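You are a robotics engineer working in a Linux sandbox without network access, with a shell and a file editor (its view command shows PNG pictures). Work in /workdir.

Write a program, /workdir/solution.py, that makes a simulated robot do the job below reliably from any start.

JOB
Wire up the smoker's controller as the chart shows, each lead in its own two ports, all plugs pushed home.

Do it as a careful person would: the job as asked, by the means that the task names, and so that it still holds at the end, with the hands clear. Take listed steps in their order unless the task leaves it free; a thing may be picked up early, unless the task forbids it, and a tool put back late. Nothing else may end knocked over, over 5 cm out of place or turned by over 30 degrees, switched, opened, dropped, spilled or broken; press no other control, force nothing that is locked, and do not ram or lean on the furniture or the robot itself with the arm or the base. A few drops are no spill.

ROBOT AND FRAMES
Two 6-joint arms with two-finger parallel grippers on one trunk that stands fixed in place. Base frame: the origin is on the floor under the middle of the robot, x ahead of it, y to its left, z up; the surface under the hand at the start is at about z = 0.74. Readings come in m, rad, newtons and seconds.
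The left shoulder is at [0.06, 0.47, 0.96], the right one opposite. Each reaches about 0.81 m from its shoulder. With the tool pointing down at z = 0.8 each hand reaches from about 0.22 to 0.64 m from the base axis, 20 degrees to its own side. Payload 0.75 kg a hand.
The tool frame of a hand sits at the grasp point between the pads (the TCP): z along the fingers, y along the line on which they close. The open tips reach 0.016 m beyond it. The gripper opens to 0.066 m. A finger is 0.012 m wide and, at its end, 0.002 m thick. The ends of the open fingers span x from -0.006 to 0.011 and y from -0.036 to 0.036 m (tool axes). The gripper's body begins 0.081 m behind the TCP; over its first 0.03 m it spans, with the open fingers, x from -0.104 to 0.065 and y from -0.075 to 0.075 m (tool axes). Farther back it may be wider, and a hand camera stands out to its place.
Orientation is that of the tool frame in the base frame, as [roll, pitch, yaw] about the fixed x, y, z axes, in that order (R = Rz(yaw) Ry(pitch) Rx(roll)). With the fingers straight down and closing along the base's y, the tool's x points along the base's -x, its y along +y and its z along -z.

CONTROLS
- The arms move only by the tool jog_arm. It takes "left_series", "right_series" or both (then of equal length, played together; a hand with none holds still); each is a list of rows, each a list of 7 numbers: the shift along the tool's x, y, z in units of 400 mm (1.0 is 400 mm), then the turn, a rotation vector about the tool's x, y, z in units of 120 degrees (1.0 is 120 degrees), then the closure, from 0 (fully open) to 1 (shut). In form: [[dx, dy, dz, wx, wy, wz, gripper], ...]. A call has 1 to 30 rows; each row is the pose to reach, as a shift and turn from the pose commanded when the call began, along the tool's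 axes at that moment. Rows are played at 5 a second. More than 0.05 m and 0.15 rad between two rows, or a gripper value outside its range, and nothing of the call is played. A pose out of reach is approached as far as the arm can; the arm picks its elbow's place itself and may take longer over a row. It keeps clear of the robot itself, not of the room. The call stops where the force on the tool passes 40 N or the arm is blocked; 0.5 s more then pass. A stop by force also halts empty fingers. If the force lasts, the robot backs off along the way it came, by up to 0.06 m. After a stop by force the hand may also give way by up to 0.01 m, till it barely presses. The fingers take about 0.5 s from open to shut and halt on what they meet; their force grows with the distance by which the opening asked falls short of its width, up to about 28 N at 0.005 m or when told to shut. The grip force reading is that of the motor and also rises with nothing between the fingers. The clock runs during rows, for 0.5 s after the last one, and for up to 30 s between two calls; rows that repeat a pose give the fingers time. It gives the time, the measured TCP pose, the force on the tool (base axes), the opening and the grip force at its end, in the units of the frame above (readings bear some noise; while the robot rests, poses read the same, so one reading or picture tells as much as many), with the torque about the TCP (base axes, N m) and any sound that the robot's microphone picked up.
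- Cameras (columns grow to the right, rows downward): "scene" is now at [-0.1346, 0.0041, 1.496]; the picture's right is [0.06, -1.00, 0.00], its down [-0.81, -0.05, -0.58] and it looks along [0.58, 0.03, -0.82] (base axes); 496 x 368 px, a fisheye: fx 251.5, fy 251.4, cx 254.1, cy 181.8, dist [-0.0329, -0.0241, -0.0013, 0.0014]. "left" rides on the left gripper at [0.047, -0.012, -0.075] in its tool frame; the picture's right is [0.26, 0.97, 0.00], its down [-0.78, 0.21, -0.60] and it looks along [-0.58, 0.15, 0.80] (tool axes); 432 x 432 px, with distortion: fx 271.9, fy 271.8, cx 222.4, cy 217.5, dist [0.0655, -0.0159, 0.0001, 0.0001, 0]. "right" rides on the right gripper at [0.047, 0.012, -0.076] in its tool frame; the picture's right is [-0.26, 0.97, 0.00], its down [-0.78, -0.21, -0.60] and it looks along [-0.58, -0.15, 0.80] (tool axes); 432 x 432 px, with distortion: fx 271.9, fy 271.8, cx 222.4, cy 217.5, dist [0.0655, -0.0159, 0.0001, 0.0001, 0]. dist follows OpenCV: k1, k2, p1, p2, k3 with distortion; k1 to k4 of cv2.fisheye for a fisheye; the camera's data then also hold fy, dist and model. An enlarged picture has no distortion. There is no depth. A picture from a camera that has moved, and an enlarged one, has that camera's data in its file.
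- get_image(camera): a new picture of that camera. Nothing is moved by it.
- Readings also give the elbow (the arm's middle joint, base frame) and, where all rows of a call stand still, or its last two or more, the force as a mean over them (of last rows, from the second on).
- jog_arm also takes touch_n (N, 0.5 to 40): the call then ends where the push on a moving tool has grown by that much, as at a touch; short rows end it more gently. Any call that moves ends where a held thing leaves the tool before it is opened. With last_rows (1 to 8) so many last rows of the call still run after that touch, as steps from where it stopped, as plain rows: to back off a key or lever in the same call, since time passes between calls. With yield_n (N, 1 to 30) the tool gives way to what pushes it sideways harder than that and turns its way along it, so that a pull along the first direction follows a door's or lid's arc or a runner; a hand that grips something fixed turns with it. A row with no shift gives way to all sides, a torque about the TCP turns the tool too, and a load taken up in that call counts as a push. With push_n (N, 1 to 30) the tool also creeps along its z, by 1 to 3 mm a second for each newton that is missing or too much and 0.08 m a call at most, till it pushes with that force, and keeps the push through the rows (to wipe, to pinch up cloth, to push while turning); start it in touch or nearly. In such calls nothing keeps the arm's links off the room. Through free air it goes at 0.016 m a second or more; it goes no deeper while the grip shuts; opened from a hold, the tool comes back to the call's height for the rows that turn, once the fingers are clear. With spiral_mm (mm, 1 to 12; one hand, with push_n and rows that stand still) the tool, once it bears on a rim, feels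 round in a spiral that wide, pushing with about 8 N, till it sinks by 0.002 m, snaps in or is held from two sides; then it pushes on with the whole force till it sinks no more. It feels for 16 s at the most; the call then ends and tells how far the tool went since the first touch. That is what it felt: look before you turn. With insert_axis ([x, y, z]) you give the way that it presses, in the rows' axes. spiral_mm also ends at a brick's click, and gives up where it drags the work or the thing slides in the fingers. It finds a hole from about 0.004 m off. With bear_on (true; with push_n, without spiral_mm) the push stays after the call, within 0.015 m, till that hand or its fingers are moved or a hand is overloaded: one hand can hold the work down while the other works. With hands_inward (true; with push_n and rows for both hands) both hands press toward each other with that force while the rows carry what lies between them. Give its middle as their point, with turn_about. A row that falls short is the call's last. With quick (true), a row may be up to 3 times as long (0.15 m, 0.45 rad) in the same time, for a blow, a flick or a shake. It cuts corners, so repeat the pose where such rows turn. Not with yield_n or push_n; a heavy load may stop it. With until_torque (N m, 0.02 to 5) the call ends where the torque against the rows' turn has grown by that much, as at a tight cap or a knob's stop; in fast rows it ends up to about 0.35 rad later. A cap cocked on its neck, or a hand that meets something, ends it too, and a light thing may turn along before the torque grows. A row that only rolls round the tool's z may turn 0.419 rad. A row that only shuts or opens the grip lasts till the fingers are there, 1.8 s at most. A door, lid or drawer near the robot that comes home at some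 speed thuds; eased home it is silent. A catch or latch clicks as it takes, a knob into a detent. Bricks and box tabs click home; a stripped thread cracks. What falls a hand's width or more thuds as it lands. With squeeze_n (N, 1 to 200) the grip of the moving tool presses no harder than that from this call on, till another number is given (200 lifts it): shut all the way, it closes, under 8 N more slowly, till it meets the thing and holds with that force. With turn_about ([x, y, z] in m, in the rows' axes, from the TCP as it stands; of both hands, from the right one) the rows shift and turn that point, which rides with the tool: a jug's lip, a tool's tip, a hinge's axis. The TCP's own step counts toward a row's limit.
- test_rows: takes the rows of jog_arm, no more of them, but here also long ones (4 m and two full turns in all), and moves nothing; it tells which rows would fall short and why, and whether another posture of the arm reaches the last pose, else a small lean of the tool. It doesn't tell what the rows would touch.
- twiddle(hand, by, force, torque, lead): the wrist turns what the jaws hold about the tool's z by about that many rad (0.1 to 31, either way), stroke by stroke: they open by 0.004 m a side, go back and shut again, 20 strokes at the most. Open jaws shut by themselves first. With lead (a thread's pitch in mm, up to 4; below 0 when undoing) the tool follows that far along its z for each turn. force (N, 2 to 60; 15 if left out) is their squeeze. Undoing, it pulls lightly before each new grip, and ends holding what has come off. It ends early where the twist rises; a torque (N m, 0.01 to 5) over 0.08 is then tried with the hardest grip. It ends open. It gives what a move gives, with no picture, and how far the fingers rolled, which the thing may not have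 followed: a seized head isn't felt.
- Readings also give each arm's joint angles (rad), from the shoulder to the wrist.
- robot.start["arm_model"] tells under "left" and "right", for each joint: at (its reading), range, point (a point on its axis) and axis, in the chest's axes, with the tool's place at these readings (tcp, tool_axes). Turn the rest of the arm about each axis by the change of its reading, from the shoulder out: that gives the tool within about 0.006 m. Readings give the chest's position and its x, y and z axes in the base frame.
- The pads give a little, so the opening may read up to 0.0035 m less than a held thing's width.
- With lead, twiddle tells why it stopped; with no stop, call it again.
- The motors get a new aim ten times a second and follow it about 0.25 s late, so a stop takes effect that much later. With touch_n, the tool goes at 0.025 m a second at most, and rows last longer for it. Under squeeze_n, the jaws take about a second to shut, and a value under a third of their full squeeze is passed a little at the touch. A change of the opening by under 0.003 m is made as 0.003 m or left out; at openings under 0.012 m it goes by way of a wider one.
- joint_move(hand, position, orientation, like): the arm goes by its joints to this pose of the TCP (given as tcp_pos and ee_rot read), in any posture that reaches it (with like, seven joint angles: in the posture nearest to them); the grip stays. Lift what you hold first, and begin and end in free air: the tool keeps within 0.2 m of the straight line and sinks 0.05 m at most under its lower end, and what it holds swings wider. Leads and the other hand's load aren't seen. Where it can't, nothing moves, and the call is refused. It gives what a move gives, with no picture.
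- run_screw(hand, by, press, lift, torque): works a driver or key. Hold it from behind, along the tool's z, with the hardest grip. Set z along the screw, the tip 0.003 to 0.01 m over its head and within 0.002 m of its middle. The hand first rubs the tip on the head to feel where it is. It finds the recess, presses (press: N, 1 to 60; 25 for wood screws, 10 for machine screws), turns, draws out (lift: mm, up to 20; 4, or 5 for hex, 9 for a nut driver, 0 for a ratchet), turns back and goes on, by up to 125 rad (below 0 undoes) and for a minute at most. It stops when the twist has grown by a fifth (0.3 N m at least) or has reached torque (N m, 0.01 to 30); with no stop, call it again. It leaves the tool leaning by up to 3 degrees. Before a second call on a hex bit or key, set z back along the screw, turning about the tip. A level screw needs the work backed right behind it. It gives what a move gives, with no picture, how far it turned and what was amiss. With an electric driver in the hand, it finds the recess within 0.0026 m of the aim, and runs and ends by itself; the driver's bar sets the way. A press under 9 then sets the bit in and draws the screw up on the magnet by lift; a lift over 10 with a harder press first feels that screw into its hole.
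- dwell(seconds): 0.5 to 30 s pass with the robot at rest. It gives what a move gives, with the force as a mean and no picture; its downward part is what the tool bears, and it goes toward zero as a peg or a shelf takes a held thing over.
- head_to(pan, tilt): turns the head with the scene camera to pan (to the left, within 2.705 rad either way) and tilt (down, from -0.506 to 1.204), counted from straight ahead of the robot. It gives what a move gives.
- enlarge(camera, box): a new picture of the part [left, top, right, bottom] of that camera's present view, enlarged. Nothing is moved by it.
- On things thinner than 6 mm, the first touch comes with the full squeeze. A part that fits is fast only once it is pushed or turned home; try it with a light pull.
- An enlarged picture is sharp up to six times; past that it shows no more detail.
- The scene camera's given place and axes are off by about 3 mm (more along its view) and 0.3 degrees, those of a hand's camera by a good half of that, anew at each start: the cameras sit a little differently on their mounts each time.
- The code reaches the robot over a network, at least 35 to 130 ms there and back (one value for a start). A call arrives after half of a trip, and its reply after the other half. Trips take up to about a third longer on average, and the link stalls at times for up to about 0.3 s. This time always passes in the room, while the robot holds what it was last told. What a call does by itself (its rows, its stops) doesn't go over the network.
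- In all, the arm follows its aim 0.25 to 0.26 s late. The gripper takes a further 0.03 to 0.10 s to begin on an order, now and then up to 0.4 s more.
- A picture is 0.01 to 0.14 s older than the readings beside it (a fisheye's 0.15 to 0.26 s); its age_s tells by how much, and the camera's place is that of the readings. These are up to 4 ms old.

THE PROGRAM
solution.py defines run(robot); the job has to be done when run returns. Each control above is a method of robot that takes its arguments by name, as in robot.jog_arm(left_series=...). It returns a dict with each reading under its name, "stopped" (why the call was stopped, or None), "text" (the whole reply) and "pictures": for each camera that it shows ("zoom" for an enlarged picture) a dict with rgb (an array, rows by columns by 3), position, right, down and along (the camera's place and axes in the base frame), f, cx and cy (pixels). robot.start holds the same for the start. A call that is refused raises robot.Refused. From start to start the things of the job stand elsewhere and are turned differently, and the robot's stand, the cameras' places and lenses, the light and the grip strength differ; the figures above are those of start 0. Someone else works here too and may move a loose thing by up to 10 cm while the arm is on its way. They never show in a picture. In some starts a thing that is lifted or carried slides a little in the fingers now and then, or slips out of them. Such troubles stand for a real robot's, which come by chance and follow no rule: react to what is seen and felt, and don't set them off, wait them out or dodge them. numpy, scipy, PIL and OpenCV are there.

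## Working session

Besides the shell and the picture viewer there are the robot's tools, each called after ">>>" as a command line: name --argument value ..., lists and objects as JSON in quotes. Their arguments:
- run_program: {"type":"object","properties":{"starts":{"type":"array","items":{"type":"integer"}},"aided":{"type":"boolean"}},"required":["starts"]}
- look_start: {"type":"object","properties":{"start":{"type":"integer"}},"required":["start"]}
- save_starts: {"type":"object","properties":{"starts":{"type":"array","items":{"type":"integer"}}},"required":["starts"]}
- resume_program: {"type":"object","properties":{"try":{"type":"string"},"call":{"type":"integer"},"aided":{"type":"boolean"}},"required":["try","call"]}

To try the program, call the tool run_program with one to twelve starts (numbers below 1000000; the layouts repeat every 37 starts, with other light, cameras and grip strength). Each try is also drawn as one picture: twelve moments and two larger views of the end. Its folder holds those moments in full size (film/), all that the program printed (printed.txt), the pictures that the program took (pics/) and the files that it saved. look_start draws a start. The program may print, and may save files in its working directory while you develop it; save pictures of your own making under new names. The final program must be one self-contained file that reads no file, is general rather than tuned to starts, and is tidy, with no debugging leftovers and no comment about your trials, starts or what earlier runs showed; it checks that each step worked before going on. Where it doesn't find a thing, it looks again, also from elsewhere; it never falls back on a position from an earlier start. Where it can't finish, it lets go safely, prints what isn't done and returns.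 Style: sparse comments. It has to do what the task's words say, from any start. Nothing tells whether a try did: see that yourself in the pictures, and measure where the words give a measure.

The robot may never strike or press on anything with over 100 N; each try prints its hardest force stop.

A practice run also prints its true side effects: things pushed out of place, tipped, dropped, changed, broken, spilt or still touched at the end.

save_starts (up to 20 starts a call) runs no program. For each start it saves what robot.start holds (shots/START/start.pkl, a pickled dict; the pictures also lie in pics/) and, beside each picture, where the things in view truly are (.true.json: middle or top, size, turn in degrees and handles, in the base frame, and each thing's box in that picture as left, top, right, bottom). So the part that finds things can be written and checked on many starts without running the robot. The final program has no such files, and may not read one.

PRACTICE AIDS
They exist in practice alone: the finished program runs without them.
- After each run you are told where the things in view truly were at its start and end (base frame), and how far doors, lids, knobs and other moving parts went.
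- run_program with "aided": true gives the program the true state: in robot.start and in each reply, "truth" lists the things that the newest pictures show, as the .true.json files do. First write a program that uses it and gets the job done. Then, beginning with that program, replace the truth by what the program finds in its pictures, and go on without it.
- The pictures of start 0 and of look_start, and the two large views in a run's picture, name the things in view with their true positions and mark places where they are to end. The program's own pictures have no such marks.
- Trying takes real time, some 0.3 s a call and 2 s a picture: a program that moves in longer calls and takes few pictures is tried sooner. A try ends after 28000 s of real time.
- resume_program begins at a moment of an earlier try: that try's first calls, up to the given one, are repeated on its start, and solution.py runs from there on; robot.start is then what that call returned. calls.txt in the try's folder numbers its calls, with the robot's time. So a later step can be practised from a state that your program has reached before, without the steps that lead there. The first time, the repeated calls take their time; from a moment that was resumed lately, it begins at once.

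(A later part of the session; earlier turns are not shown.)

```bash
cd /workdir; cat src/07_arm.py src/08_plan.py
```

```text
# Driving the soft arms

BAND = np.array([0.003, 0.02, 0.007, 0.002, 0.003, 0.002])  # rad of command that friction takes up
STIFFNESS = np.array([200.0, 170, 300, 50, 95, 20])
FIX_DOUBT = np.r_[[0.05] * 6, 0.006, 0.006, 0.002, 0.002, 0.002, 0.003, [0.004] * 3]
SPAN = 0.066


class Arm:
    """Joint vectors are as the motors read them; poses are true ones, through the learned fix."""

    def __init__(self, robot, hand):
        self.robot, self.hand = robot, hand
        self.fix, self.sightings = np.zeros(15), []  # joint offsets, base shift, camera mount
        self.read(robot.start)
        self.order, self.centre = fk(hand, self.q), np.zeros(6)
        self.closure = 0.0
        self.lens = View(robot.start['pictures'][hand])
        self.white = white_point(self.lens.rgb)
        self.mount = inv(fk(hand, self.q)) @ self.lens.given

    def sharpen(self, q, T):
        weight = np.repeat([1e4, 1e3], 3)
        J = jacobian(self.hand, q) * weight[:, None]
        return q + np.linalg.solve(J.T @ J + np.eye(6) * 400 ** 2, J.T @ (twist(fk(self.hand, q), T) * weight))

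    def read(self, reply):
        get = {key: reply.get(f'{self.hand}_{key}') for key in ('joint angles', 'ee_rot', 'tcp_pos', 'gripper_width')}
        T = pose(Rotation.from_euler('xyz', get['ee_rot']).as_matrix(), get['tcp_pos'])
        self.q = self.sharpen(np.delete(np.array(get['joint angles'], float), 2), T)
        self.width = get['gripper_width']
        self.reply = reply

    def tool(self, q, fix=None):
        fix = self.fix if fix is None else fix
        return shifted(fk(self.hand, q + fix[:6]), fix[6:9])

    def camera(self, q, fix=None):
        return self.tool(q, fix) @ self.mount @ nudge((self.fix if fix is None else fix)[9:])

    @property
    def T(self):
        return self.tool(self.q)

    def solve(self, T, margin=0.04):
        found = ik(self.hand, shifted(T, -self.fix[6:9]))
        if found:
            q = wrap(found[0] - self.fix[:6])
            if (q > Q_LOW + margin).all() and (q < Q_HIGH - margin).all() and q[4] > 2 * margin:
                return q
        return None

    def look(self, pts=None, pad=0):
        """A picture from this hand, enlarged round the given points."""
        if pts is None:
            view = View(self.robot.get_image(camera=self.hand)['pictures'][self.hand])
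        else:
            self.lens.T = self.camera(self.q)
            view = View(self.robot.enlarge(camera=self.hand, box=self.lens.box(pts, pad))['pictures']['zoom'])
        view.q = self.sharpen(self.q, view.given @ inv(self.mount))
        view.T, view.white = self.camera(view.q), self.white
        free = np.ones(view.rgb.shape[:2], np.uint8)
        for corners in finger_corners(self.width):
            uv = np.clip(view.project(apply(self.tool(view.q), corners)), -9999, 9999)
            cv2.fillConvexPoly(free, cv2.convexHull(np.int32(uv)), 0)
        view.free = cv2.erode(free, np.ones((7, 7), np.uint8))
        return view

    def learn(self, view, covariance):
        wobble = np.diag(np.repeat([0.0006, 0.002], 3) ** 2)
        self.sightings.append((view.q, view.T, np.linalg.cholesky(np.linalg.inv(covariance + wobble)).T))

        def misfit(fix):
            errors = [(inv(T) @ self.camera(q, fix), W) for q, T, W in self.sightings]
            return np.r_[np.ravel([W @ np.r_[D[:3, 3], rotv(D[:3, :3])] for D, W in errors]), fix / FIX_DOUBT]

        sol = least_squares(misfit, self.fix, x_scale=FIX_DOUBT, loss='soft_l1', f_scale=2, max_nfev=12)
        self.fix = sol.x
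        return norm(sol.fun[-21:-15])

    def ordered(self):
        found = ik(self.hand, self.order)
        return min(found, key=lambda q: np.abs(q - self.q).sum()) if found else self.q + self.centre

    def play(self, aims, step=0.04, hold=0):
        """Send joint aims as rows."""
        rows, last = [], self.ordered()
        for aim in aims:
            poses = [fk(self.hand, last + (aim - last) * t) for t in np.linspace(0, 1, 7)]
            rates = np.array([twist(a, b) for a, b in zip(poses, poses[1:])]) * 6
            n = int(max(norm(rates[:, :3], axis=1).max() / step, norm(rates[:, 3:], axis=1).max() / 0.135,
                        np.abs(aim - last).max() / 0.25)) + 1
            rows += [fk(self.hand, last + (aim - last) * k / n) for k in range(1, n + 1)]
            last = aim
        rows += [rows[-1] if rows else self.order] * hold
        self.heard = ''
        for i in range(0, len(rows), 30):
            steps = [inv(self.order) @ T for T in rows[i:i + 30]]
            series = [[*map(float, np.r_[D[:3, 3] / 0.4, rotv(D[:3, :3]) / rad(120), self.closure])] for D in steps]
            reply = self.robot.jog_arm(**{self.hand + '_series': series})
            self.read(reply)
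            self.heard += str(reply.get('heard') or '')
            self.order = rows[i:i + 30][-1]
            if reply['stopped']:
                self.order, self.centre = fk(self.hand, self.q), np.zeros(6)
                raise Trouble(f"the {self.hand} arm {reply['stopped']}")

    def follow(self, path, step=0.04, free=True, hold=0):
        """Go along joint waypoints, leading each joint by its friction."""
        last, aims = self.q, []
        lead = np.clip((self.ordered() - self.q - self.centre) / BAND, -1, 1)
        for q in path:
            moving = np.abs(q - last) > 0.0006
            lead = np.where(moving, np.sign(q - last), lead)
            if not aims and len(path) > 1:
                aims.append(last + self.centre + BAND * lead)
            aims.append(q + self.centre + BAND * lead)
            before, last = last, q
        self.play(aims, step, hold)
        if free:
            slack = self.ordered() - self.q
            slid = (self.q - before) * lead > 0.002
            self.centre += 0.7 * slid * (slack - BAND * lead - self.centre)
            self.centre = np.clip(self.centre, slack - BAND, slack + BAND)

    def straight(self, goal, step=0.02, start=None):
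        start = self.T if start is None else start
        e = twist(start, goal)
        n = int(max(norm(e[:3]) / step, norm(e[3:]) / 0.12)) + 1
        path = [self.solve(pose(rotm(e[3:] * k / n) @ start[:3, :3], start[:3, 3] + e[:3] * k / n), 0.01)
                for k in range(1, n + 1)]
        if any(q is None for q in path) or (n > 1 and np.abs(np.diff(path, axis=0)).max() > 1):
            raise Trouble(f'the {self.hand} arm does not reach there')
        return path

    def sweep(self, start, point, route, goal):
        """Waypoints that take a point of the tool along a route of (place, share of the wrist's turn)."""
        q, path = start.copy(), []
        stations = [(apply(self.tool(start), point), 0), *route, (apply(self.tool(goal), point), 1)]
        for (a, s), (b, t) in zip(stations, stations[1:]):
            n = int(max(norm(b - a) / 0.028, (t - s) * np.abs(goal - start)[3:].sum() / 0.15)) + 1
            for k in np.arange(1, n + 1) / n:
                q[3:] = start[3:] + (goal - start)[3:] * (s + (t - s) * k)
                for _ in range(3):
                    at = apply(self.tool(q), point)
                    J = np.array([apply(self.tool(q + d), point) - at for d in np.eye(6)[:3] * 1e-4]).T / 1e-4
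                    q[:3] += np.linalg.solve(J.T @ J + np.eye(3) * 0.001, J.T @ (a + (b - a) * k - at))
                    q[2] = np.clip(q[2], 0.6, 2.9)
                path.append(q.copy())
        return path[:-1] + [goal]

    def line(self, goal, step=0.02, free=True):
        self.follow(self.straight(goal, step), step * 1.3, free)

    def settle(self, goal, tolerance=0.001, tries=3):
        for _ in range(tries):
            if norm(twist(self.T, goal)[:3]) > tolerance:
                self.line(goal)

    def press(self, goal, point, force):
        """Aim beyond a pose by as much as gives this force at a point of the tool."""
        lever = self.T[:3, :3] @ point
        give = jacobian(self.hand, self.q).T @ np.r_[force, np.cross(lever, force)] / STIFFNESS
        self.play([self.straight(goal)[-1] + self.centre + give + BAND * np.clip(give / 0.002, -1, 1)], 0.01, 2)

    def relax(self):
        self.play([self.q + self.centre], 0.02, 1)

    def fingers(self, width, rows=3):
        self.closure = float(np.clip(1 - width / SPAN, 0, 1))
        self.play([], hold=rows)


# Keeping clear of things

PINCH = np.array([0.002, 0.0, 0.01])  # where the plug's axis passes between the pads, in tool axes
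CART = np.array([[-1, -1, 0], [0.185, 1, 0.84]])
ARCHES = np.array([[-0.03, -0.33, 0], [0.1, 0.33, 0.91]])
FIXED = np.array([[[x0, y0, 0], [x1, y1, top]] for x0, x1, y0, y1, top in BOXES + [
    UNIT, (-0.029, 0.12, -0.36, 0.36, PLANK), (0.045, 0.11, 0.125, 0.345, 0.83), (0.045, 0.11, -0.345, -0.125, 0.83),
    (0.052, 0.095, -0.095, -0.05, 0.825), (0.14, 1, -0.5, 0.5, 1.1)]])


def block_points(x0, x1, y0, y1, z0, z1):
    ticks = [np.linspace(a, b, int((b - a) / 0.014) + 2) for a, b in ((x0, x1), (y0, y1), (z0, z1))]
    pts = np.stack(np.meshgrid(*ticks), -1).reshape(-1, 3)
    return pts[((pts == pts.min(0)) | (pts == pts.max(0))).any(1)]


def finger_points(width):
    tips, roots = finger_corners(width).reshape(2, 2, 4, 3).transpose(1, 0, 2, 3)
    tips, roots = (np.concatenate([a, (a[:, :2] + a[:, 2:]) / 2], 1) for a in (tips, roots))
    return np.concatenate([(tips + (roots - tips) * t).reshape(-1, 3) for t in np.linspace(0, 1.3, 13) ** 1.3 / 1.4])


def palm_points(hand):
    y = -0.012 * SIDE[hand]
    return np.vstack([block_points(-0.025, 0.025, -0.075, 0.075, -0.11, -0.081),
                      block_points(0.034, 0.062, y - 0.016, y + 0.016, -0.11, -0.076),
                      block_points(-0.087, -0.05, -0.022, 0.022, -0.11, -0.081),
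                      block_points(-0.104, -0.09, -0.022, 0.022, -0.12, -0.1),
                      block_points(-0.03, 0.03, -0.032, 0.032, -0.22, -0.12)])


PALM = {hand: palm_points(hand) for hand in SIDE}


def gap(pts, blocks):
    blocks = np.reshape(blocks, (-1, 1, 2, 3))
    return norm(np.maximum(np.maximum(blocks[:, :, 0] - pts, pts - blocks[:, :, 1]), 0), axis=2).min()


def gap_to_rod(pts, a, b):
    t = np.clip((pts - a) @ (b - a) / ((b - a) @ (b - a)), 0, 1)
    return norm(pts - a - t[:, None] * (b - a), axis=1).min()


def leaning(azimuth, tilt, camera_up):
    """A tool that points down and, by the tilt, toward the azimuth."""
    z = heading(azimuth) * np.sin(tilt) - UP * np.cos(tilt)
    x = heading(azimuth) * np.cos(tilt) + UP * np.sin(tilt)
    return frame(z, x if camera_up else -x, np.zeros(3))


def placed(T, point, at):
    """The same turn of the tool, with one of its points at a given place."""
    return pose(T[:3, :3], at - T[:3, :3] @ point)


def grip_pose(plug, tilt, yaw=0.0):
    """The fingers lean over the cable and point toward the pin."""
    axis = rz(yaw) @ plug.axis
    down = unit(axis * axis[2] - UP)
    return placed(frame(axis * np.sin(tilt) + down * np.cos(tilt), axis, np.zeros(3)), PINCH, plug.centre - plug.axis * 0.002)


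def gripped(colour, tilt):
    axis = np.array([np.cos(tilt), 0, np.sin(tilt)])
    return Plug(colour, PINCH + axis * 0.002, axis)


def upright(held, azimuth, face):
    """The tool pose that stands the held plug, pin down, with its face at a given place."""
    R = frame(-UP, heading(azimuth), np.zeros(3)) @ inv(frame(held.axis, UP, np.zeros(3)))
    return placed(R, held.face, face)


class Room:
    def __init__(self, board):
        self.board, self.seated = board, {}

    def clearance(self, hand, T, width):
        """The gaps of the hand's body and of its fingers to the fixed things and seated plugs."""
        gaps = []
        for pts in (apply(T, PALM[hand]), apply(T, finger_points(width))):
            local = self.board.local(pts)
            plugs = [gap_to_rod(local, PORTS[i], PORTS[i] + UP * (BODY - 0.003)) - RADIUS for i in self.seated]
            gaps.append(min(gap(local, FIXED), gap(pts, CART), *plugs))
        return min(gaps[0], apply(T, PALM[hand])[:, 2].min() - TABLE), gaps[1]

    def margin(self, arm, q, width, arches=False):
        T = arm.tool(q)
        least = min(*self.clearance(arm.hand, T, width), T[2, 3] - TABLE - 0.016)
        if arches and self.seated:
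            least = min(least, gap(self.board.local(apply(T, np.vstack([PALM[arm.hand], finger_points(width)]))), ARCHES))
        return least

    def passable(self, arm, path, width, least, arches=False):
        least = min(least, *(0.8 * self.margin(arm, q, width, arches) for q in (path[0], path[-1])))
        return all(self.margin(arm, qa + (qb - qa) * t, width, arches) >= least for qa, qb in zip(path, path[1:])
                   for t in np.linspace(0, 1, int(np.abs(qb - qa).max() / 0.1) + 2)[1:])

    def travel(self, arm, goal, least=0.02):
        """Move by the joints, over the top of things where the direct way is too close."""
        for arches in (True, False):
            for lift in (0, 0.15, 0.3, 0.5, 0.7):
                back = np.array([0, lift, 0, 0, 0, 0])
                path = [arm.q, arm.q - back, goal - back, goal] if lift else [arm.q, goal]
                if self.passable(arm, path, arm.width, least, arches) and (not arches or self.passable(arm, path, arm.width, least)):
                    return arm.follow(path[1:])
        raise Trouble(f'the {arm.hand} arm finds no free way')


# Choosing what to do next

TILTS = rad([40, 32, 24])
YAWS = rad([0, 15, -15, 30, -30, 45, -45])
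AZIMUTHS = rad(np.arange(-60, 61, 10))
LAYS = np.pi + rad(np.arange(-70, 71, 10))
SPRING = 0.213  # how far from its port a lead pushes its free plug
RELEASE = 0.024
NEVER = 50.0

Grip = namedtuple('Grip', 'cost arm plug tilt yaw opening')
Move = namedtuple('Move', 'cost grip port azimuth lay')


def ramp(value, fine, bad):
    return max(0.0, (value - fine) / (bad - fine)) ** 2


def cheapest(options):
    return min((option for option in options if option.cost < NEVER), key=lambda option: option.cost, default=None)


def strain(arm, T):
    q = arm.solve(T, 0.07)
    if q is None or q[2] < 0.6:
        return NEVER
    return ramp(q[2], 1.0, 0.65) + ramp(q[4], 0.42, 0.22) + ramp(np.minimum(q - Q_LOW, Q_HIGH - q).min(), 0.3, 0.1)


class Planner:
    """Weighs the ways to take a plug and to seat it, for the room as it is now."""

    def __init__(self, job):
        self.job, self.room, self.arms, self.ports = job, job.room, list(job.arms.values()), job.board.ports
        self.known = {}

    def crowding(self, arm, T, width):
        body, fingers = self.room.clearance(arm.hand, T, width)
        return NEVER if body < 0.004 or fingers < 0.0005 else ramp(body, 0.02, 0.008) + ramp(fingers, 0.006, 0.002)

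    def clutter(self, plug, yaw, opening, reach):
        """How much the other leads lie in the way of the fingertips."""
        pts = np.vstack([pts for colour, pts in self.job.strands.items() if colour != plug.colour] + [UP * 9])
        ahead, aside = ((pts - plug.centre) @ rz(bearing(plug.axis) + yaw))[:, :2].T
        off = np.hypot(np.maximum(np.abs(ahead + 0.003) - 0.009, 0), np.maximum(np.abs(aside) - opening / 2 - 0.003, 0))
        return ramp(off.min(), reach, 0)

    def grip(self, arm, plug, tilt, foreseen=False):
        best = Grip(NEVER, arm, plug, tilt, 0.0, 0.0)
        for yaw in YAWS[:5] if foreseen else YAWS:
            T = grip_pose(plug, tilt, yaw)
            base = (yaw / rad(28)) ** 2 + ramp(tilt, rad(40), rad(24)) + self.job.setbacks(arm, plug, tilt, yaw)
            if base < best.cost:
                base += strain(arm, T) + strain(arm, shifted(T, UP * 0.08))
            for room, risk in ((0.0095, 0), (0.004, 0.6))[:1 if foreseen else 2]:
                opening = 2 * (RADIUS / np.cos(yaw) + 0.005 * abs(np.tan(yaw)) + room)
                if base + risk < best.cost:
                    clutter = 2 * self.clutter(plug, yaw, opening, 0.03) if foreseen else 3 * self.clutter(plug, yaw, opening, 0.007)
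                    cost = base + risk + clutter + self.crowding(arm, T, opening)
                    best = min(best, Grip(cost, arm, plug, tilt, yaw, opening), key=lambda grip: grip.cost)
        return best

    def stance(self, arm, held, port, azimuth):
        T = upright(held, azimuth, self.ports[port])
        cost = strain(arm, T) + strain(arm, shifted(T, UP * 0.06 - heading(azimuth) * 0.02)) + 0.5 * azimuth ** 2
        return cost + self.crowding(arm, T, RELEASE) if cost < NEVER else NEVER

    def stances(self, arm, tilt, port):
        key = arm.hand, tilt, port
            self.known[key] = np.array([self.stance(arm, gripped(None, tilt), port, az) for az in AZIMUTHS])

    def second(self, plug, port, foreseen=False):
        """The best way to bring the free plug of a lead that has one end in."""
        moves = []
        for arm in self.arms:
            for tilt in TILTS:
                costs = self.stances(arm, tilt, port)
                if costs.min() < min([NEVER] + [move.cost for move in moves]):
                    grip = self.grip(arm, plug, tilt, foreseen)
                    moves.append(Move(grip.cost + costs.min(), grip, port, AZIMUTHS[costs.argmin()], None))
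        return cheapest(moves)

    def outlook(self, colour, port, other):
        """The cost of the second end, for each direction in which the free plug may be laid."""
        if (colour, port) not in self.known:
            costs = []
            for lay in LAYS:
                plug = Plug(colour, (self.ports[port] + heading(lay) * SPRING) * [1, 1, 0] + UP * LYING, heading(lay))
                move = self.second(plug, other, True)
                costs.append(min(move.cost, 14) if move else 14)
            costs = np.convolve(np.pad(costs, 1, constant_values=14), [0.25, 0.5, 0.25], 'valid')
            self.known[colour, port] = costs + [ramp(abs(lay - np.pi), rad(40), rad(60)) for lay in LAYS]
        return self.known[colour, port]

    def first(self, grip):
        """The best port for this grip, and the way to lay the lead's other end."""
        colour, moves = grip.plug.colour, []
        apart = np.abs(wrap(LAYS[None, :] - AZIMUTHS[:, None] - np.pi))
        draped = np.where(apart < rad(25), NEVER, np.clip((rad(60) - apart) / rad(22), 0, None) ** 2)
        for port, other in (self.job.wiring[colour], self.job.wiring[colour][::-1]):
            stances = self.stances(grip.arm, grip.tilt, port)
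            if grip.cost + stances.min() < NEVER:
                costs = stances[:, None] + draped + self.outlook(colour, port, other)
                i, j = np.unravel_index(costs.argmin(), costs.shape)
                moves.append(Move(grip.cost + costs[i, j], grip, port, AZIMUTHS[i], LAYS[j]))
        return cheapest(moves)

    def fresh(self, arm, colour):
        """The cost of a lead that lies well for this arm."""
        moves = [self.first(Grip(ramp(tilt, rad(40), rad(24)), arm, gripped(colour, tilt), tilt, 0, 0)) for tilt in TILTS]
        return min([NEVER] + [move.cost for move in moves if move])

    def resting_place(self, arm, held, taker):
        """Where to lay a held plug so that the taker gets a good grip; gives the cost and the tool's pose."""
        front, places = self.ports[0, 0], []
        side = -SIDE[arm.hand]
        for x in front - np.array([0.11, 0.15, 0.19]):
            for y in side * np.arange(-0.15, 0.26, 0.04):
                for turn in rad([70, 90, 110]) * side:
                    plug = Plug(held.colour, [x, y, LYING], heading(turn))
                    tail = plug.centre - plug.axis * 0.33
                    T = grip_pose(plug, np.arcsin(held.axis[2]))
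                    cost = strain(arm, T) + strain(taker, T) + ramp(abs(tail[0] - front + 0.15), 0.04, 0.08)
                    if cost < min([NEVER] + [cost for cost, _ in places]):
                        cost += self.crowding(arm, T, 0.034) + 3 * self.clutter(plug, 0, 0.034, 0.025)
                        places.append((cost, placed(T, held.centre, plug.centre)))
        return min(places, key=lambda place: place[0], default=(NEVER, None))

    def loose_lead(self, colour, plugs):
        grips = [self.grip(arm, plug, tilt) for arm in self.arms for plug in plugs for tilt in TILTS]
        moves = [self.first(grip) for grip in grips]
        for arm in self.arms:
            taker = self.job.arms[OTHER[arm.hand]]
            grip = cheapest(grip for grip in grips if grip.arm is arm)
            if grip and min([NEVER] + [move.cost - grip.cost for move in moves if move]) > 3:
                cost = self.resting_place(arm, gripped(colour, grip.tilt), taker)[0] + self.fresh(taker, colour)
                moves.append(Move(grip.cost + 3 + cost, grip, None, None, None))
        return cheapest(filter(None, moves))
```

```bash
cd /workdir; cat src/09_job.py
```

```text
# The job

VIEWS = ((15, 38, True, 0.22), (55, 30, True, 0.2), (-15, 35, True, 0.21), (-40, 8, False, 0.2),
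         (-30, 28, False, 0.19), (10, 15, False, 0.19), (-85, 35, True, 0.205))


class Job:
    def __init__(self, robot):
        self.robot = robot
        self.arms = {hand: Arm(robot, hand) for hand in SIDE}
        self.board = self.room = self.wiring = None
        self.loose, self.strands, self.covered, self.urgency = {}, {}, {}, {}
        self.failures, self.trail = [], []

    def park(self, arm):
        goal = arm.solve(placed(leaning(0, 0, False), np.zeros(3), [0.3, 0.54 * SIDE[arm.hand], 1.04]))
        if np.abs(goal - arm.q).max() > 0.1:
            self.room.travel(arm, goal) if self.room else arm.follow([goal])

    def scene(self, pts=None, pad=0):
        if pts is None:
            view = self.wide = View(self.robot.get_image(camera='scene')['pictures']['scene'])
            self.white = white_point(view.rgb)
        else:
            view = View(self.robot.enlarge(camera='scene', box=self.wide.box(pts, pad))['pictures']['zoom'])
        view.white = self.white
        if self.board:
            view.T = view.given @ self.board.camera_error
        return view

    def turn_head(self, pan, tilt):
        self.robot.head_to(pan=pan, tilt=tilt)
        self.robot.dwell(seconds=0.5)
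        return self.scene()

    def find_board(self):
        for arm in self.arms.values():
            self.park(arm)
        for pan, tilt in ((0, 0.85), (0.15, 0.75), (-0.15, 0.95), (0, 0.65)):
            fit, T = spot_board(self.turn_head(pan, tilt))
            if fit > 0.5:
                try:
                    self.board = Board(T, [self.scene(apply(T, [0.03, y, BOX_TOP]), 44) for y in (0.235, 0, -0.235)])
                except Trouble:
                    continue
                self.wide.T = self.wide.given @ self.board.camera_error
                self.room = Room(self.board)
                return
        raise Trouble('the board was not found')

    def read_wiring(self):
        for pan, tilt in ((0, 0.85), (0, 0.5), (-0.4, 0.65), (0.4, 0.65)):
            self.turn_head(pan, tilt)
            for y in (0, -0.25, 0.25):
                wide = self.scene(apply(self.board.T, [[0.25, y - 0.33, 0.87], [0.25, y + 0.33, 0.87]]))
                rows = stripes(wide, self.board)
                if len(rows) >= 3:
                    ends = np.array([uv for _, uv in rows])
                    ends += (ends[:, 1:] - ends[:, :1]) * [[-0.25], [0.75]]
                    self.wiring = read_chart(self.scene(wide.eye + wide.rays(ends), 8), self.board)
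                if self.wiring:
                    return self.turn_head(0, 0.85)
        raise Trouble('the chart could not be read')

    def viewpoint(self, arm, azimuth, tilt, camera_up, distance):
        side = SIDE[arm.hand]
        eye = inv(arm.T) @ arm.camera(arm.q)
        point = apply(eye, unit(arm.lens.sights(arm.lens.size * [0.52, 0.3])) * distance)
        for y in np.arange(0.1, 0.3, 0.02):
            target = apply(self.board.T, [0.02, y * side, BOX_TOP])
            T = placed(leaning(rad(azimuth) * side, rad(tilt), camera_up), point, target)
            q = arm.solve(T, 0.15)
            if q is not None and q[2] > 0.6 and min(self.room.clearance(arm.hand, T, SPAN)) > (0.03 if arm.sightings else 0.05):
                return q
        return None

    def calibrate(self, arm):
        for spec in VIEWS:
            q = self.viewpoint(arm, *spec)
            if q is None:
                continue
            self.room.travel(arm, q, 0.03 if len(arm.sightings) > 1 else 0.05)
            arm.play([], hold=1)
            view = arm.look()
            if len(arm.sightings) < 2:
                rough_place(view, self.board)
            covariance = locate(view, self.board, (0.02, 0.08), (0.016, 0.006, 0.002), 0.7)
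            if covariance is not None:
                arm.learn(view, covariance)
        if len(arm.sightings) < 4:
            raise Trouble(f'the {arm.hand} camera does not find the board')
        say(arm.hand, len(arm.sightings), np.round(np.degrees(arm.fix[:6]), 2), np.round(arm.fix[6:] * 1000, 1))
        self.park(arm)

    def survey(self):
        """Find the loose plugs and the cables on the table."""
        front = self.board.T[0, 3]
        views = [self.scene([[front - 0.26, y, LYING], [front + 0.1, y, LYING], [front - 0.1, y - 0.21, LYING],
                             [front - 0.1, y + 0.21, LYING]], 2) for y in self.board.T[1, 3] + np.array([0.4, 0, -0.4])]
        cells = grid(0.2, front + 0.13, -0.85, 0.85, 0.001, LYING)
        local = self.board.local(cells)
        img = mosaic(views, cells)[0] / self.white
        img[within(local, (0.075, 1, -0.39, 0.39))] = 0
        masks = {colour: lead_mask(img, colour) for colour in COLOURS}
        for colour, mask in masks.items():
            standing = [views[1].on_plane(views[1].project(self.board.ports[i] + UP * BODY / 2), LYING)
                        for i in self.wiring[colour] if i in self.room.seated]
            self.loose[colour] = [p for p in spot_plugs(mask, cells, colour)
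                                  if len(standing) < 2 and all(norm(p.centre - s) > 0.025 for s in standing)][:3]
            self.strands[colour] = cells[(mask > 0.5) & ~within(local, (-0.03, 1, -0.36, 0.36))][::3]
            self.covered[colour] = crossings_under(masks, colour)
        say('survey', *[f'{c[:3]}{self.covered[c]}:' + ','.join(f'{p.centre[0]:.3f}/{p.centre[1]:.3f}/{np.degrees(bearing(p.axis)):.0f}/{p.fit:.2f}' for p in self.loose[c]) for c in COLOURS if self.loose[c]])

    def sight(self, arm, plug, spread):
        """The plug as the hand's camera sees it, if it still is within the spread of where it was."""
        view = arm.look(plug.centre + spread * np.array([[1, 0, 0], [-1, 0, 0], [0, 1, 0], [0, -1, 0]]), 6)
        found = []
        for z in (plug.centre[2], plug.centre[2] + 0.02, plug.centre[2] + 0.04):
            middle = view.on_plane(view.project(plug.centre), z)
            cells = grid(-spread, spread, -spread, spread, 0.001, 0) + middle
            img = view.sample(cells, blur(view.rgb, 0.0004 * view.f / norm(middle - view.eye)))[0] / view.white
            found += spot_plugs(lead_mask(img, plug.colour), cells, plug.colour)
        if not found:
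            raise Trouble(f'the {plug.colour} plug is not where it was seen')
        guess = max(found, key=lambda p: p.fit - 3 * norm((p.centre - plug.centre)[:2]) + 0.1 * p.axis @ plug.axis)

        def resting(p):
            off = np.array([(p.centre[2] - LYING) / 0.001, p.axis[2] / 0.03])
            return np.sign(off) * np.sqrt(np.log1p(off ** 2))

        seen = fit_plug(view, guess, resting)
        say(' sight', len(found), guess.fit, seen.fit, seen.centre, seen.axis)
        if seen.fit < 0.4:
            raise Trouble(f'the {plug.colour} plug is not in plain view')
        return Plug(plug.colour, seen.centre, seen.axis, 1.0)

    def in_hand(self, arm, held):
        """The held plug, in tool axes, as the hand's camera sees it now."""
        if arm.width < 0.004:
            raise Trouble(f'the {held.colour} plug has slipped out')
        view = arm.look(held.moved(arm.T).rims(), 26)
        tool, fits = arm.tool(view.q), []

        def pinched(p):
            p = p.moved(inv(tool))
            return np.r_[(p.centre - held.centre) / 0.005, (p.axis - held.axis) / [0.15, 0.05, 0.15]]

        for slide, turn in ((0, 0), (0.005, 0), (-0.005, 0), (0, 0.3), (0, -0.3), (0.01, 0), (-0.01, 0)):
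            guess = Plug(held.colour, held.centre + held.axis * slide, ry(turn) @ held.axis)
            fits.append(fit_plug(view, guess.moved(tool), pinched).moved(inv(tool)))
            if fits[-1].fit > 0.5 and norm(fits[-1].centre - guess.centre) < 0.002:
                break
        seen = max(fits, key=lambda p: p.fit)
        say(' in hand', len(fits), seen.fit, seen.centre * 1000, np.degrees(np.arcsin(seen.axis[1:])), arm.width)
        if seen.fit < 0.25:
            raise Trouble(f'the {held.colour} plug is not seen in the fingers')
        return seen

    def carry(self, arm, path, step=0.03):
        self.trail += [arm.q] + list(path[:-1])
        arm.follow(path, step)

    def grasp(self, grip):
        arm, plug, planner = grip.arm, grip.plug, Planner(self)
        self.room.travel(arm, arm.straight(shifted(grip_pose(plug, grip.tilt, grip.yaw), UP * 0.08))[-1])
        arm.fingers(0.04)
        for spread, height in ((0.06, 0.03), (0.036, 0.011), (0.03, 0)):
            plug = self.sight(arm, plug, spread)
            if height > 0.02:
                grip = planner.grip(arm, plug, grip.tilt)
                if grip.cost >= NEVER:
                    raise Trouble(f'the {plug.colour} plug cannot be taken that way')
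                arm.closure = 1 - grip.opening / SPAN
            goal = grip_pose(plug, grip.tilt, grip.yaw)
            if planner.crowding(arm, goal, grip.opening) >= NEVER:
                raise Trouble(f'the {plug.colour} plug has moved')
            if not height:
                arm.settle(shifted(goal, UP * 0.01), 0.002, 2)
            arm.line(shifted(goal, UP * height), 0.02 if height else 0.005)
        arm.settle(goal, 0.0015, 1)
        say(' down', np.degrees([grip.tilt, grip.yaw]), grip.opening, twist(goal, arm.T)[:3] * 1000, arm.reply[arm.hand + '_force'])
        arm.fingers(0, 4)
        if not 0.0115 < arm.width < 0.0155:
            arm.fingers(grip.opening)
            raise Trouble(f'the fingers did not shut on the {plug.colour} plug alone')
        inward = np.clip(self.board.T[0, 3] - 0.15 - plug.centre[0], -0.015, 0.015)
        self.carry(arm, arm.straight(shifted(arm.T, [inward, 0, 0.05])), 0.02)
        return self.in_hand(arm, gripped(plug.colour, grip.tilt))

    def hover(self, arm, held, port, azimuth):
        """The joints that hold the plug over its port, at the azimuth that suits the actual grip."""
        planner = Planner(self)
        cost, azimuth = min((planner.stance(arm, held, port, az) + 6 * (az - azimuth) ** 2, az) for az in AZIMUTHS)
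        q = arm.solve(upright(held, azimuth, self.board.ports[port] + UP * 0.042))
        if cost >= NEVER or q is None:
            raise Trouble(f'the {held.colour} plug sits badly in the fingers')
        return q, azimuth

    def hoist(self, arm, held):
        """Where to raise a plug so that its lead leaves the table."""
        plug = held.moved(arm.T)
        top = plug.centre - plug.axis * 0.05
        return np.array([np.clip(top[0], 0.3, self.board.T[0, 3] - 0.12), top[1], TABLE + 0.34])

    def lay_over(self, arm, held, port, azimuth, lay):
        """Lift the lead clear, then lower it so that its free plug comes to lie out from the port."""
        goal, azimuth = self.hover(arm, held, port, azimuth)
        base, out = self.board.ports[port] * [1, 1, 0] + UP * TABLE, heading(lay)
        standing = upright(held, azimuth, np.zeros(3))
        side = np.sign(standing[:3, 1] @ out)

        def raised(toward, lean):
            turned = pose(rotm(np.cross(UP, toward) * rad(lean)), np.zeros(3)) @ standing
            return arm.solve(placed(turned, held.centre, base + out * 0.1 + UP * 0.32))

        def hangs_free(path):
            down = np.array([-arm.tool(q)[2, :3] for q in path])
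            behind, aside = down @ np.cross(held.axis, [0, -1, 0]), down[:, 1] * side
            return not np.any((behind > 0.12) & (aside < 0.3 * behind))

        for via, lean in ((via, lean) for via in (None, 45, 0) for lean in (30, 20, 45)):
            high = raised(out, lean)
            first = high if via is None else raised(unit(heading(azimuth) + standing[:3, 1] * side * np.tan(rad(via))), lean)
            if high is None or first is None:
                continue
            path = arm.sweep(arm.q, held.centre, [(self.hoist(arm, held), 0.5)], first)
            path += [] if via is None else arm.sweep(first, held.centre, [], high)
            descent = arm.sweep(high, held.centre, [(base + out * 0.09 + UP * 0.24, 0.1), (base + out * 0.04 + UP * 0.16, 0.7)], goal)
            if hangs_free(path + descent) and self.room.passable(arm, [arm.q] + path + descent, arm.width, 0.008):
                say(' lay', via, lean, len(path), len(descent))
                self.carry(arm, path)
                self.carry(arm, descent, 0.018)
                return azimuth
        raise Trouble(f'no way was found to carry the {held.colour} lead')

    def bring_over(self, arm, held, port, azimuth):
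        """Carry a plug whose other end is in, within the length of its lead."""
        goal, azimuth = self.hover(arm, held, port, azimuth)
        anchor = self.board.ports[sum(self.wiring[held.colour]) - port] + UP * BODY / 2
        longest = max(norm(held.moved(arm.tool(goal)).centre - anchor), 0.25)

        def tethered(point):
            return anchor + (point - anchor) * min(1, longest / norm(point - anchor))

        here = held.moved(arm.T).centre
        near = tethered(self.board.ports[port] + UP * 0.06 - heading(azimuth / 2) * 0.07)
        for height, share in ((0.13, 0.5), (0.16, 0.5), (0.13, 0.2), (0.16, 0.85), (0.2, 0.3), (0.2, 0.7)):
            turning = tethered((0.8 * here + 0.2 * near) * [1, 1, 0] + UP * (TABLE + height))
            path = arm.sweep(arm.q, held.centre, [(turning, share), (near, 1)], goal)
            if (max(norm(held.moved(arm.tool(q)).centre - anchor) for q in path) < longest + 0.008
                    and self.room.passable(arm, [arm.q] + path, arm.width, 0.008)):
                say(' bring', height, share, len(path))
                self.carry(arm, path, 0.022)
                return azimuth
        raise Trouble(f'no way was found to carry the {held.colour} plug')

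    def set_down(self, arm, held, taker):
        """Lay the whole lead where the given arm can take it well."""
        cost, T = Planner(self).resting_place(arm, held, taker)
        if cost >= NEVER:
            raise Trouble(f'no place was found for the {held.colour} lead')
        plug = held.moved(T)
        route = [(self.hoist(arm, held), 0.6), (plug.centre - plug.axis * 0.17 + UP * 0.32, 1), (plug.centre - plug.axis * 0.07 + UP * 0.16, 1)]
        path = arm.sweep(arm.q, held.centre, route, arm.straight(shifted(T, UP * 0.04))[-1])
        if not self.room.passable(arm, [arm.q] + path, arm.width, 0.008):
            raise Trouble(f'no way was found to move the {held.colour} lead')
        say(' set down', cost, plug.centre, plug.axis)
        self.carry(arm, path, 0.022)
        arm.line(shifted(T, UP * 0.002), 0.01)
        arm.fingers(0.03)

    def see_mouth(self, arm, port, mouth):
        view = arm.look(mouth + 0.022 * np.array([[1, 0, 0], [-1, 0, 0], [0, 1, 0], [0, -1, 0], [0, 0, 1]]))
        fit, uv, _ = spot_port(view, mouth, port >= 6, 0.004)
        if fit < 0.5:
            say(' no port', fit)
            return mouth
        ray = view.rays(uv)
        say(' port', fit, (view.eye + ray * ((mouth - view.eye) @ ray) - self.board.ports[port]) * 1000)
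        return view.eye + ray * ((mouth - view.eye) @ ray)

    def find_mouth(self, arm, port):
        """The port's place as this arm, in its present posture, has to aim at it."""
        view, mouth = arm.look(), self.board.ports[port]
        assumed = view.T
        if locate(view, self.board, (0.002, 0.006), (0.005, 0.002), 0.3) is not None:
            mouth = apply(assumed @ inv(view.T), mouth)
            say(' locate', view.dbg[3].sum(), view.dbg[4], (mouth - self.board.ports[port]) * 1000)
        return self.see_mouth(arm, port, mouth)

    def enter(self, arm, held, port, azimuth, mouth):
        """Dab the pin down lightly, each time on the likeliest spot, till it sinks into the port."""
        pin = self.board.pins[self.wiring[held.colour][0]]
        spots = grid(-0.005, 0.005, -0.005, 0.005, 0.0005, 0)
        odds = 1 / (1 + (norm(spots, axis=2) / 0.0015) ** 2) ** 2

        def tip():
            plug = held.moved(arm.T)
            return plug.face + plug.axis * pin - mouth

        for dab in range(15):
            aim = spots.reshape(-1, 3)[blur(odds, 2).argmax()]
            arm.line(upright(held, azimuth, mouth + aim + UP * (pin + 0.009)))
            if dab % 3 == 0:
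                mouth, held = self.see_mouth(arm, port, mouth), self.in_hand(arm, held)
            above = upright(held, azimuth, mouth + aim + UP * (pin + 0.003))
            arm.line(above)
            if norm((tip() - aim)[:2]) > 0.0012:
                arm.line(above)
            arm.line(shifted(above, -UP * 0.007), 0.003, free=False)
            say(' dab', aim[:2] * 1000, tip() * 1000)
            if norm((tip() - aim)[:2]) < 0.003 or tip()[2] < -0.002:
                arm.press(shifted(above, UP * (tip()[2] - 0.004)), held.centre, -UP * 5)
                say('  press', tip() * 1000)
            if tip()[2] < -0.0028:
                held = self.in_hand(arm, held)
                if tip()[2] < -0.0022:
                    return held, mouth + tip() * [1, 1, 0]
            odds *= 1 - 0.8 * np.exp(-(norm((spots - tip())[..., :2], axis=2) / 0.0014) ** 4)
            arm.line(shifted(arm.T, UP * 0.006), free=False)
        raise Trouble(f'the {held.colour} plug does not enter its port')

    def push(self, arm, held, azimuth, mouth):
        """Push ever harder; tells whether the plug snapped home."""
        for force in (8, 12, 16, 20, 24, 29):
            proud = held.moved(arm.T).face[2] - mouth[2]
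            if proud < -0.004:
                break
            arm.press(upright(held, azimuth, mouth + UP * max(proud - 0.002, 0)), held.centre, -UP * force)
            say(' push', force, (held.moved(arm.T).face - mouth) * 1000, arm.reply[arm.hand + '_force'], arm.heard)
            if 'snap' in arm.heard:
                break
        snapped = 'snap' in arm.heard
        arm.relax()
        return snapped or 'snap' in arm.heard

    def insert(self, arm, held, port, azimuth):
        held = self.in_hand(arm, held)
        goal, azimuth = self.hover(arm, held, port, azimuth)
        if np.abs(goal - arm.q).max() > 0.1:
            self.carry(arm, arm.sweep(arm.q, held.centre, [], goal), 0.015)
        self.trail.append(arm.q)
        held, mouth = self.enter(arm, held, port, azimuth, self.find_mouth(arm, port))
        snapped = self.push(arm, held, azimuth, mouth)
        standing = held.moved(arm.T)
        if not snapped:
            held = self.in_hand(arm, held)
            standing = held.moved(arm.T)
            if standing.face[2] - mouth[2] > 0.007:
                raise Trouble(f'the {held.colour} plug does not go in')
        self.trail = []
        arm.fingers(RELEASE)
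        standing = self.in_hand(arm, standing.moved(inv(arm.T))).moved(arm.T)
        say(' standing', snapped, (standing.face - mouth) * 1000, standing.axis)
        if not snapped:
            shoulder_grip = Plug(held.colour, PINCH + held.axis * (BODY / 2 + 0.007), held.axis)
            arm.settle(upright(shoulder_grip, azimuth, standing.face))
            arm.fingers(0, 4)
            snapped = self.push(arm, shoulder_grip, azimuth, standing.face * [1, 1, 0] + UP * mouth[2])
            arm.fingers(RELEASE)
            standing = self.in_hand(arm, standing.moved(inv(arm.T))).moved(arm.T)
            say(' standing', snapped, (standing.face - mouth) * 1000, standing.axis)
        if not snapped and standing.face[2] - mouth[2] > 0.0012:
            raise Trouble(f'the {held.colour} plug is not home')
        self.room.seated[port] = held.colour

    def withdraw(self, arm):
        """Put back whatever is still held, by the way it came, and take the hand out of the way."""
        if self.trail and arm.closure > 0.9 and arm.width > 0.004:
            arm.follow(self.trail[:0:-1] + [arm.straight(shifted(arm.tool(self.trail[0]), UP * 0.003))[-1]], 0.022)
        self.trail = []
        if arm.closure > 0.9:
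            arm.fingers(RELEASE)
        back = -arm.T[:3, 2]
        for way in (back * 0.07, UP * 0.06, back * 0.03):
            q = arm.solve(shifted(arm.T, way))
            if arm.T[2, 3] < 0.9 and q is not None and self.room.passable(arm, [arm.q, q], arm.width, 0.004):
                arm.line(shifted(arm.T, way), 0.015)
                break
        self.park(arm)

    def setbacks(self, arm, plug, tilt, yaw):
        """What doubt about this plug, and earlier failures with it, add to the cost of a grip."""
        cost = 2 * ramp(plug.fit, 0.8, 0.55) if plug.fit else 0
        for grip in self.failures:
            if grip.plug.colour == plug.colour and norm(grip.plug.centre - plug.centre) < 0.012:
                cost += 1.5 + 2 * (grip.arm is arm and grip.tilt == tilt) + 2 * (grip.arm is arm and grip.yaw == yaw)
        return cost

    def rank(self):
        """How much harder each lead would get by waiting till all others are in."""
        for colour in self.wiring:
            costs = []
            for others in ({}, {i: c for c in self.wiring if c != colour for i in self.wiring[c]}):
                self.room.seated = others
                planner = Planner(self)
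                costs.append(min(planner.fresh(arm, colour) for arm in self.arms.values()))
            self.urgency[colour] = min(costs[1] - costs[0], 8)
        self.room.seated = {}

    def open_ports(self, colour):
        return [i for i in self.wiring[colour] if i not in self.room.seated]

    def choose(self):
        planner, moves = Planner(self), []
        for colour, plugs in self.loose.items():
            ports = self.open_ports(colour)
            if len(ports) == 1:
                moves += [move._replace(cost=move.cost - 7) for move in (planner.second(plug, ports[0]) for plug in plugs) if move]
            elif ports and (move := planner.loose_lead(colour, plugs)):
                moves.append(move._replace(cost=move.cost + 2.5 * min(self.covered[colour], 2) - self.urgency[colour]))
        say('options', *[f'{m.grip.plug.colour[:3]}:{m.cost:.1f}' for m in moves])
        return cheapest(moves)

    def perform(self, move):
        arm = move.grip.arm
        say('MOVE', self.robot.n, arm.hand, move.grip.plug.colour, move.grip.plug.centre[:2], 'port', move.port, np.degrees([move.grip.tilt, move.grip.yaw, move.azimuth or 0, (move.lay or np.pi) - np.pi]))
        held = self.grasp(move.grip)
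        if move.port is None:
            self.set_down(arm, held, self.arms[OTHER[arm.hand]])
        elif move.lay is None:
            self.insert(arm, held, move.port, self.bring_over(arm, held, move.port, move.azimuth))
        else:
            self.insert(arm, held, move.port, self.lay_over(arm, held, move.port, move.azimuth, move.lay))

    def wire(self):
        for _ in range(26):
            mark(self)
            self.survey()
            if len(self.room.seated) == len(PORTS):
                return
            move = self.choose()
            if move is None:
                raise Trouble('no loose plug can be taken')
            try:
                self.perform(move)
            except Trouble as trouble:
                print(f'Trying again: {trouble}.')
                self.failures.append(move.grip)
            self.withdraw(move.grip.arm)
        raise Trouble('too many tries failed')

    def prepare(self):
        self.find_board()
        self.read_wiring()
        for arm in self.arms.values():
            self.calibrate(arm)
        self.rank()
        say(self.board.T[:2, 3], self.wiring, self.board.pins[:6], np.array(list(self.urgency.values())))
```

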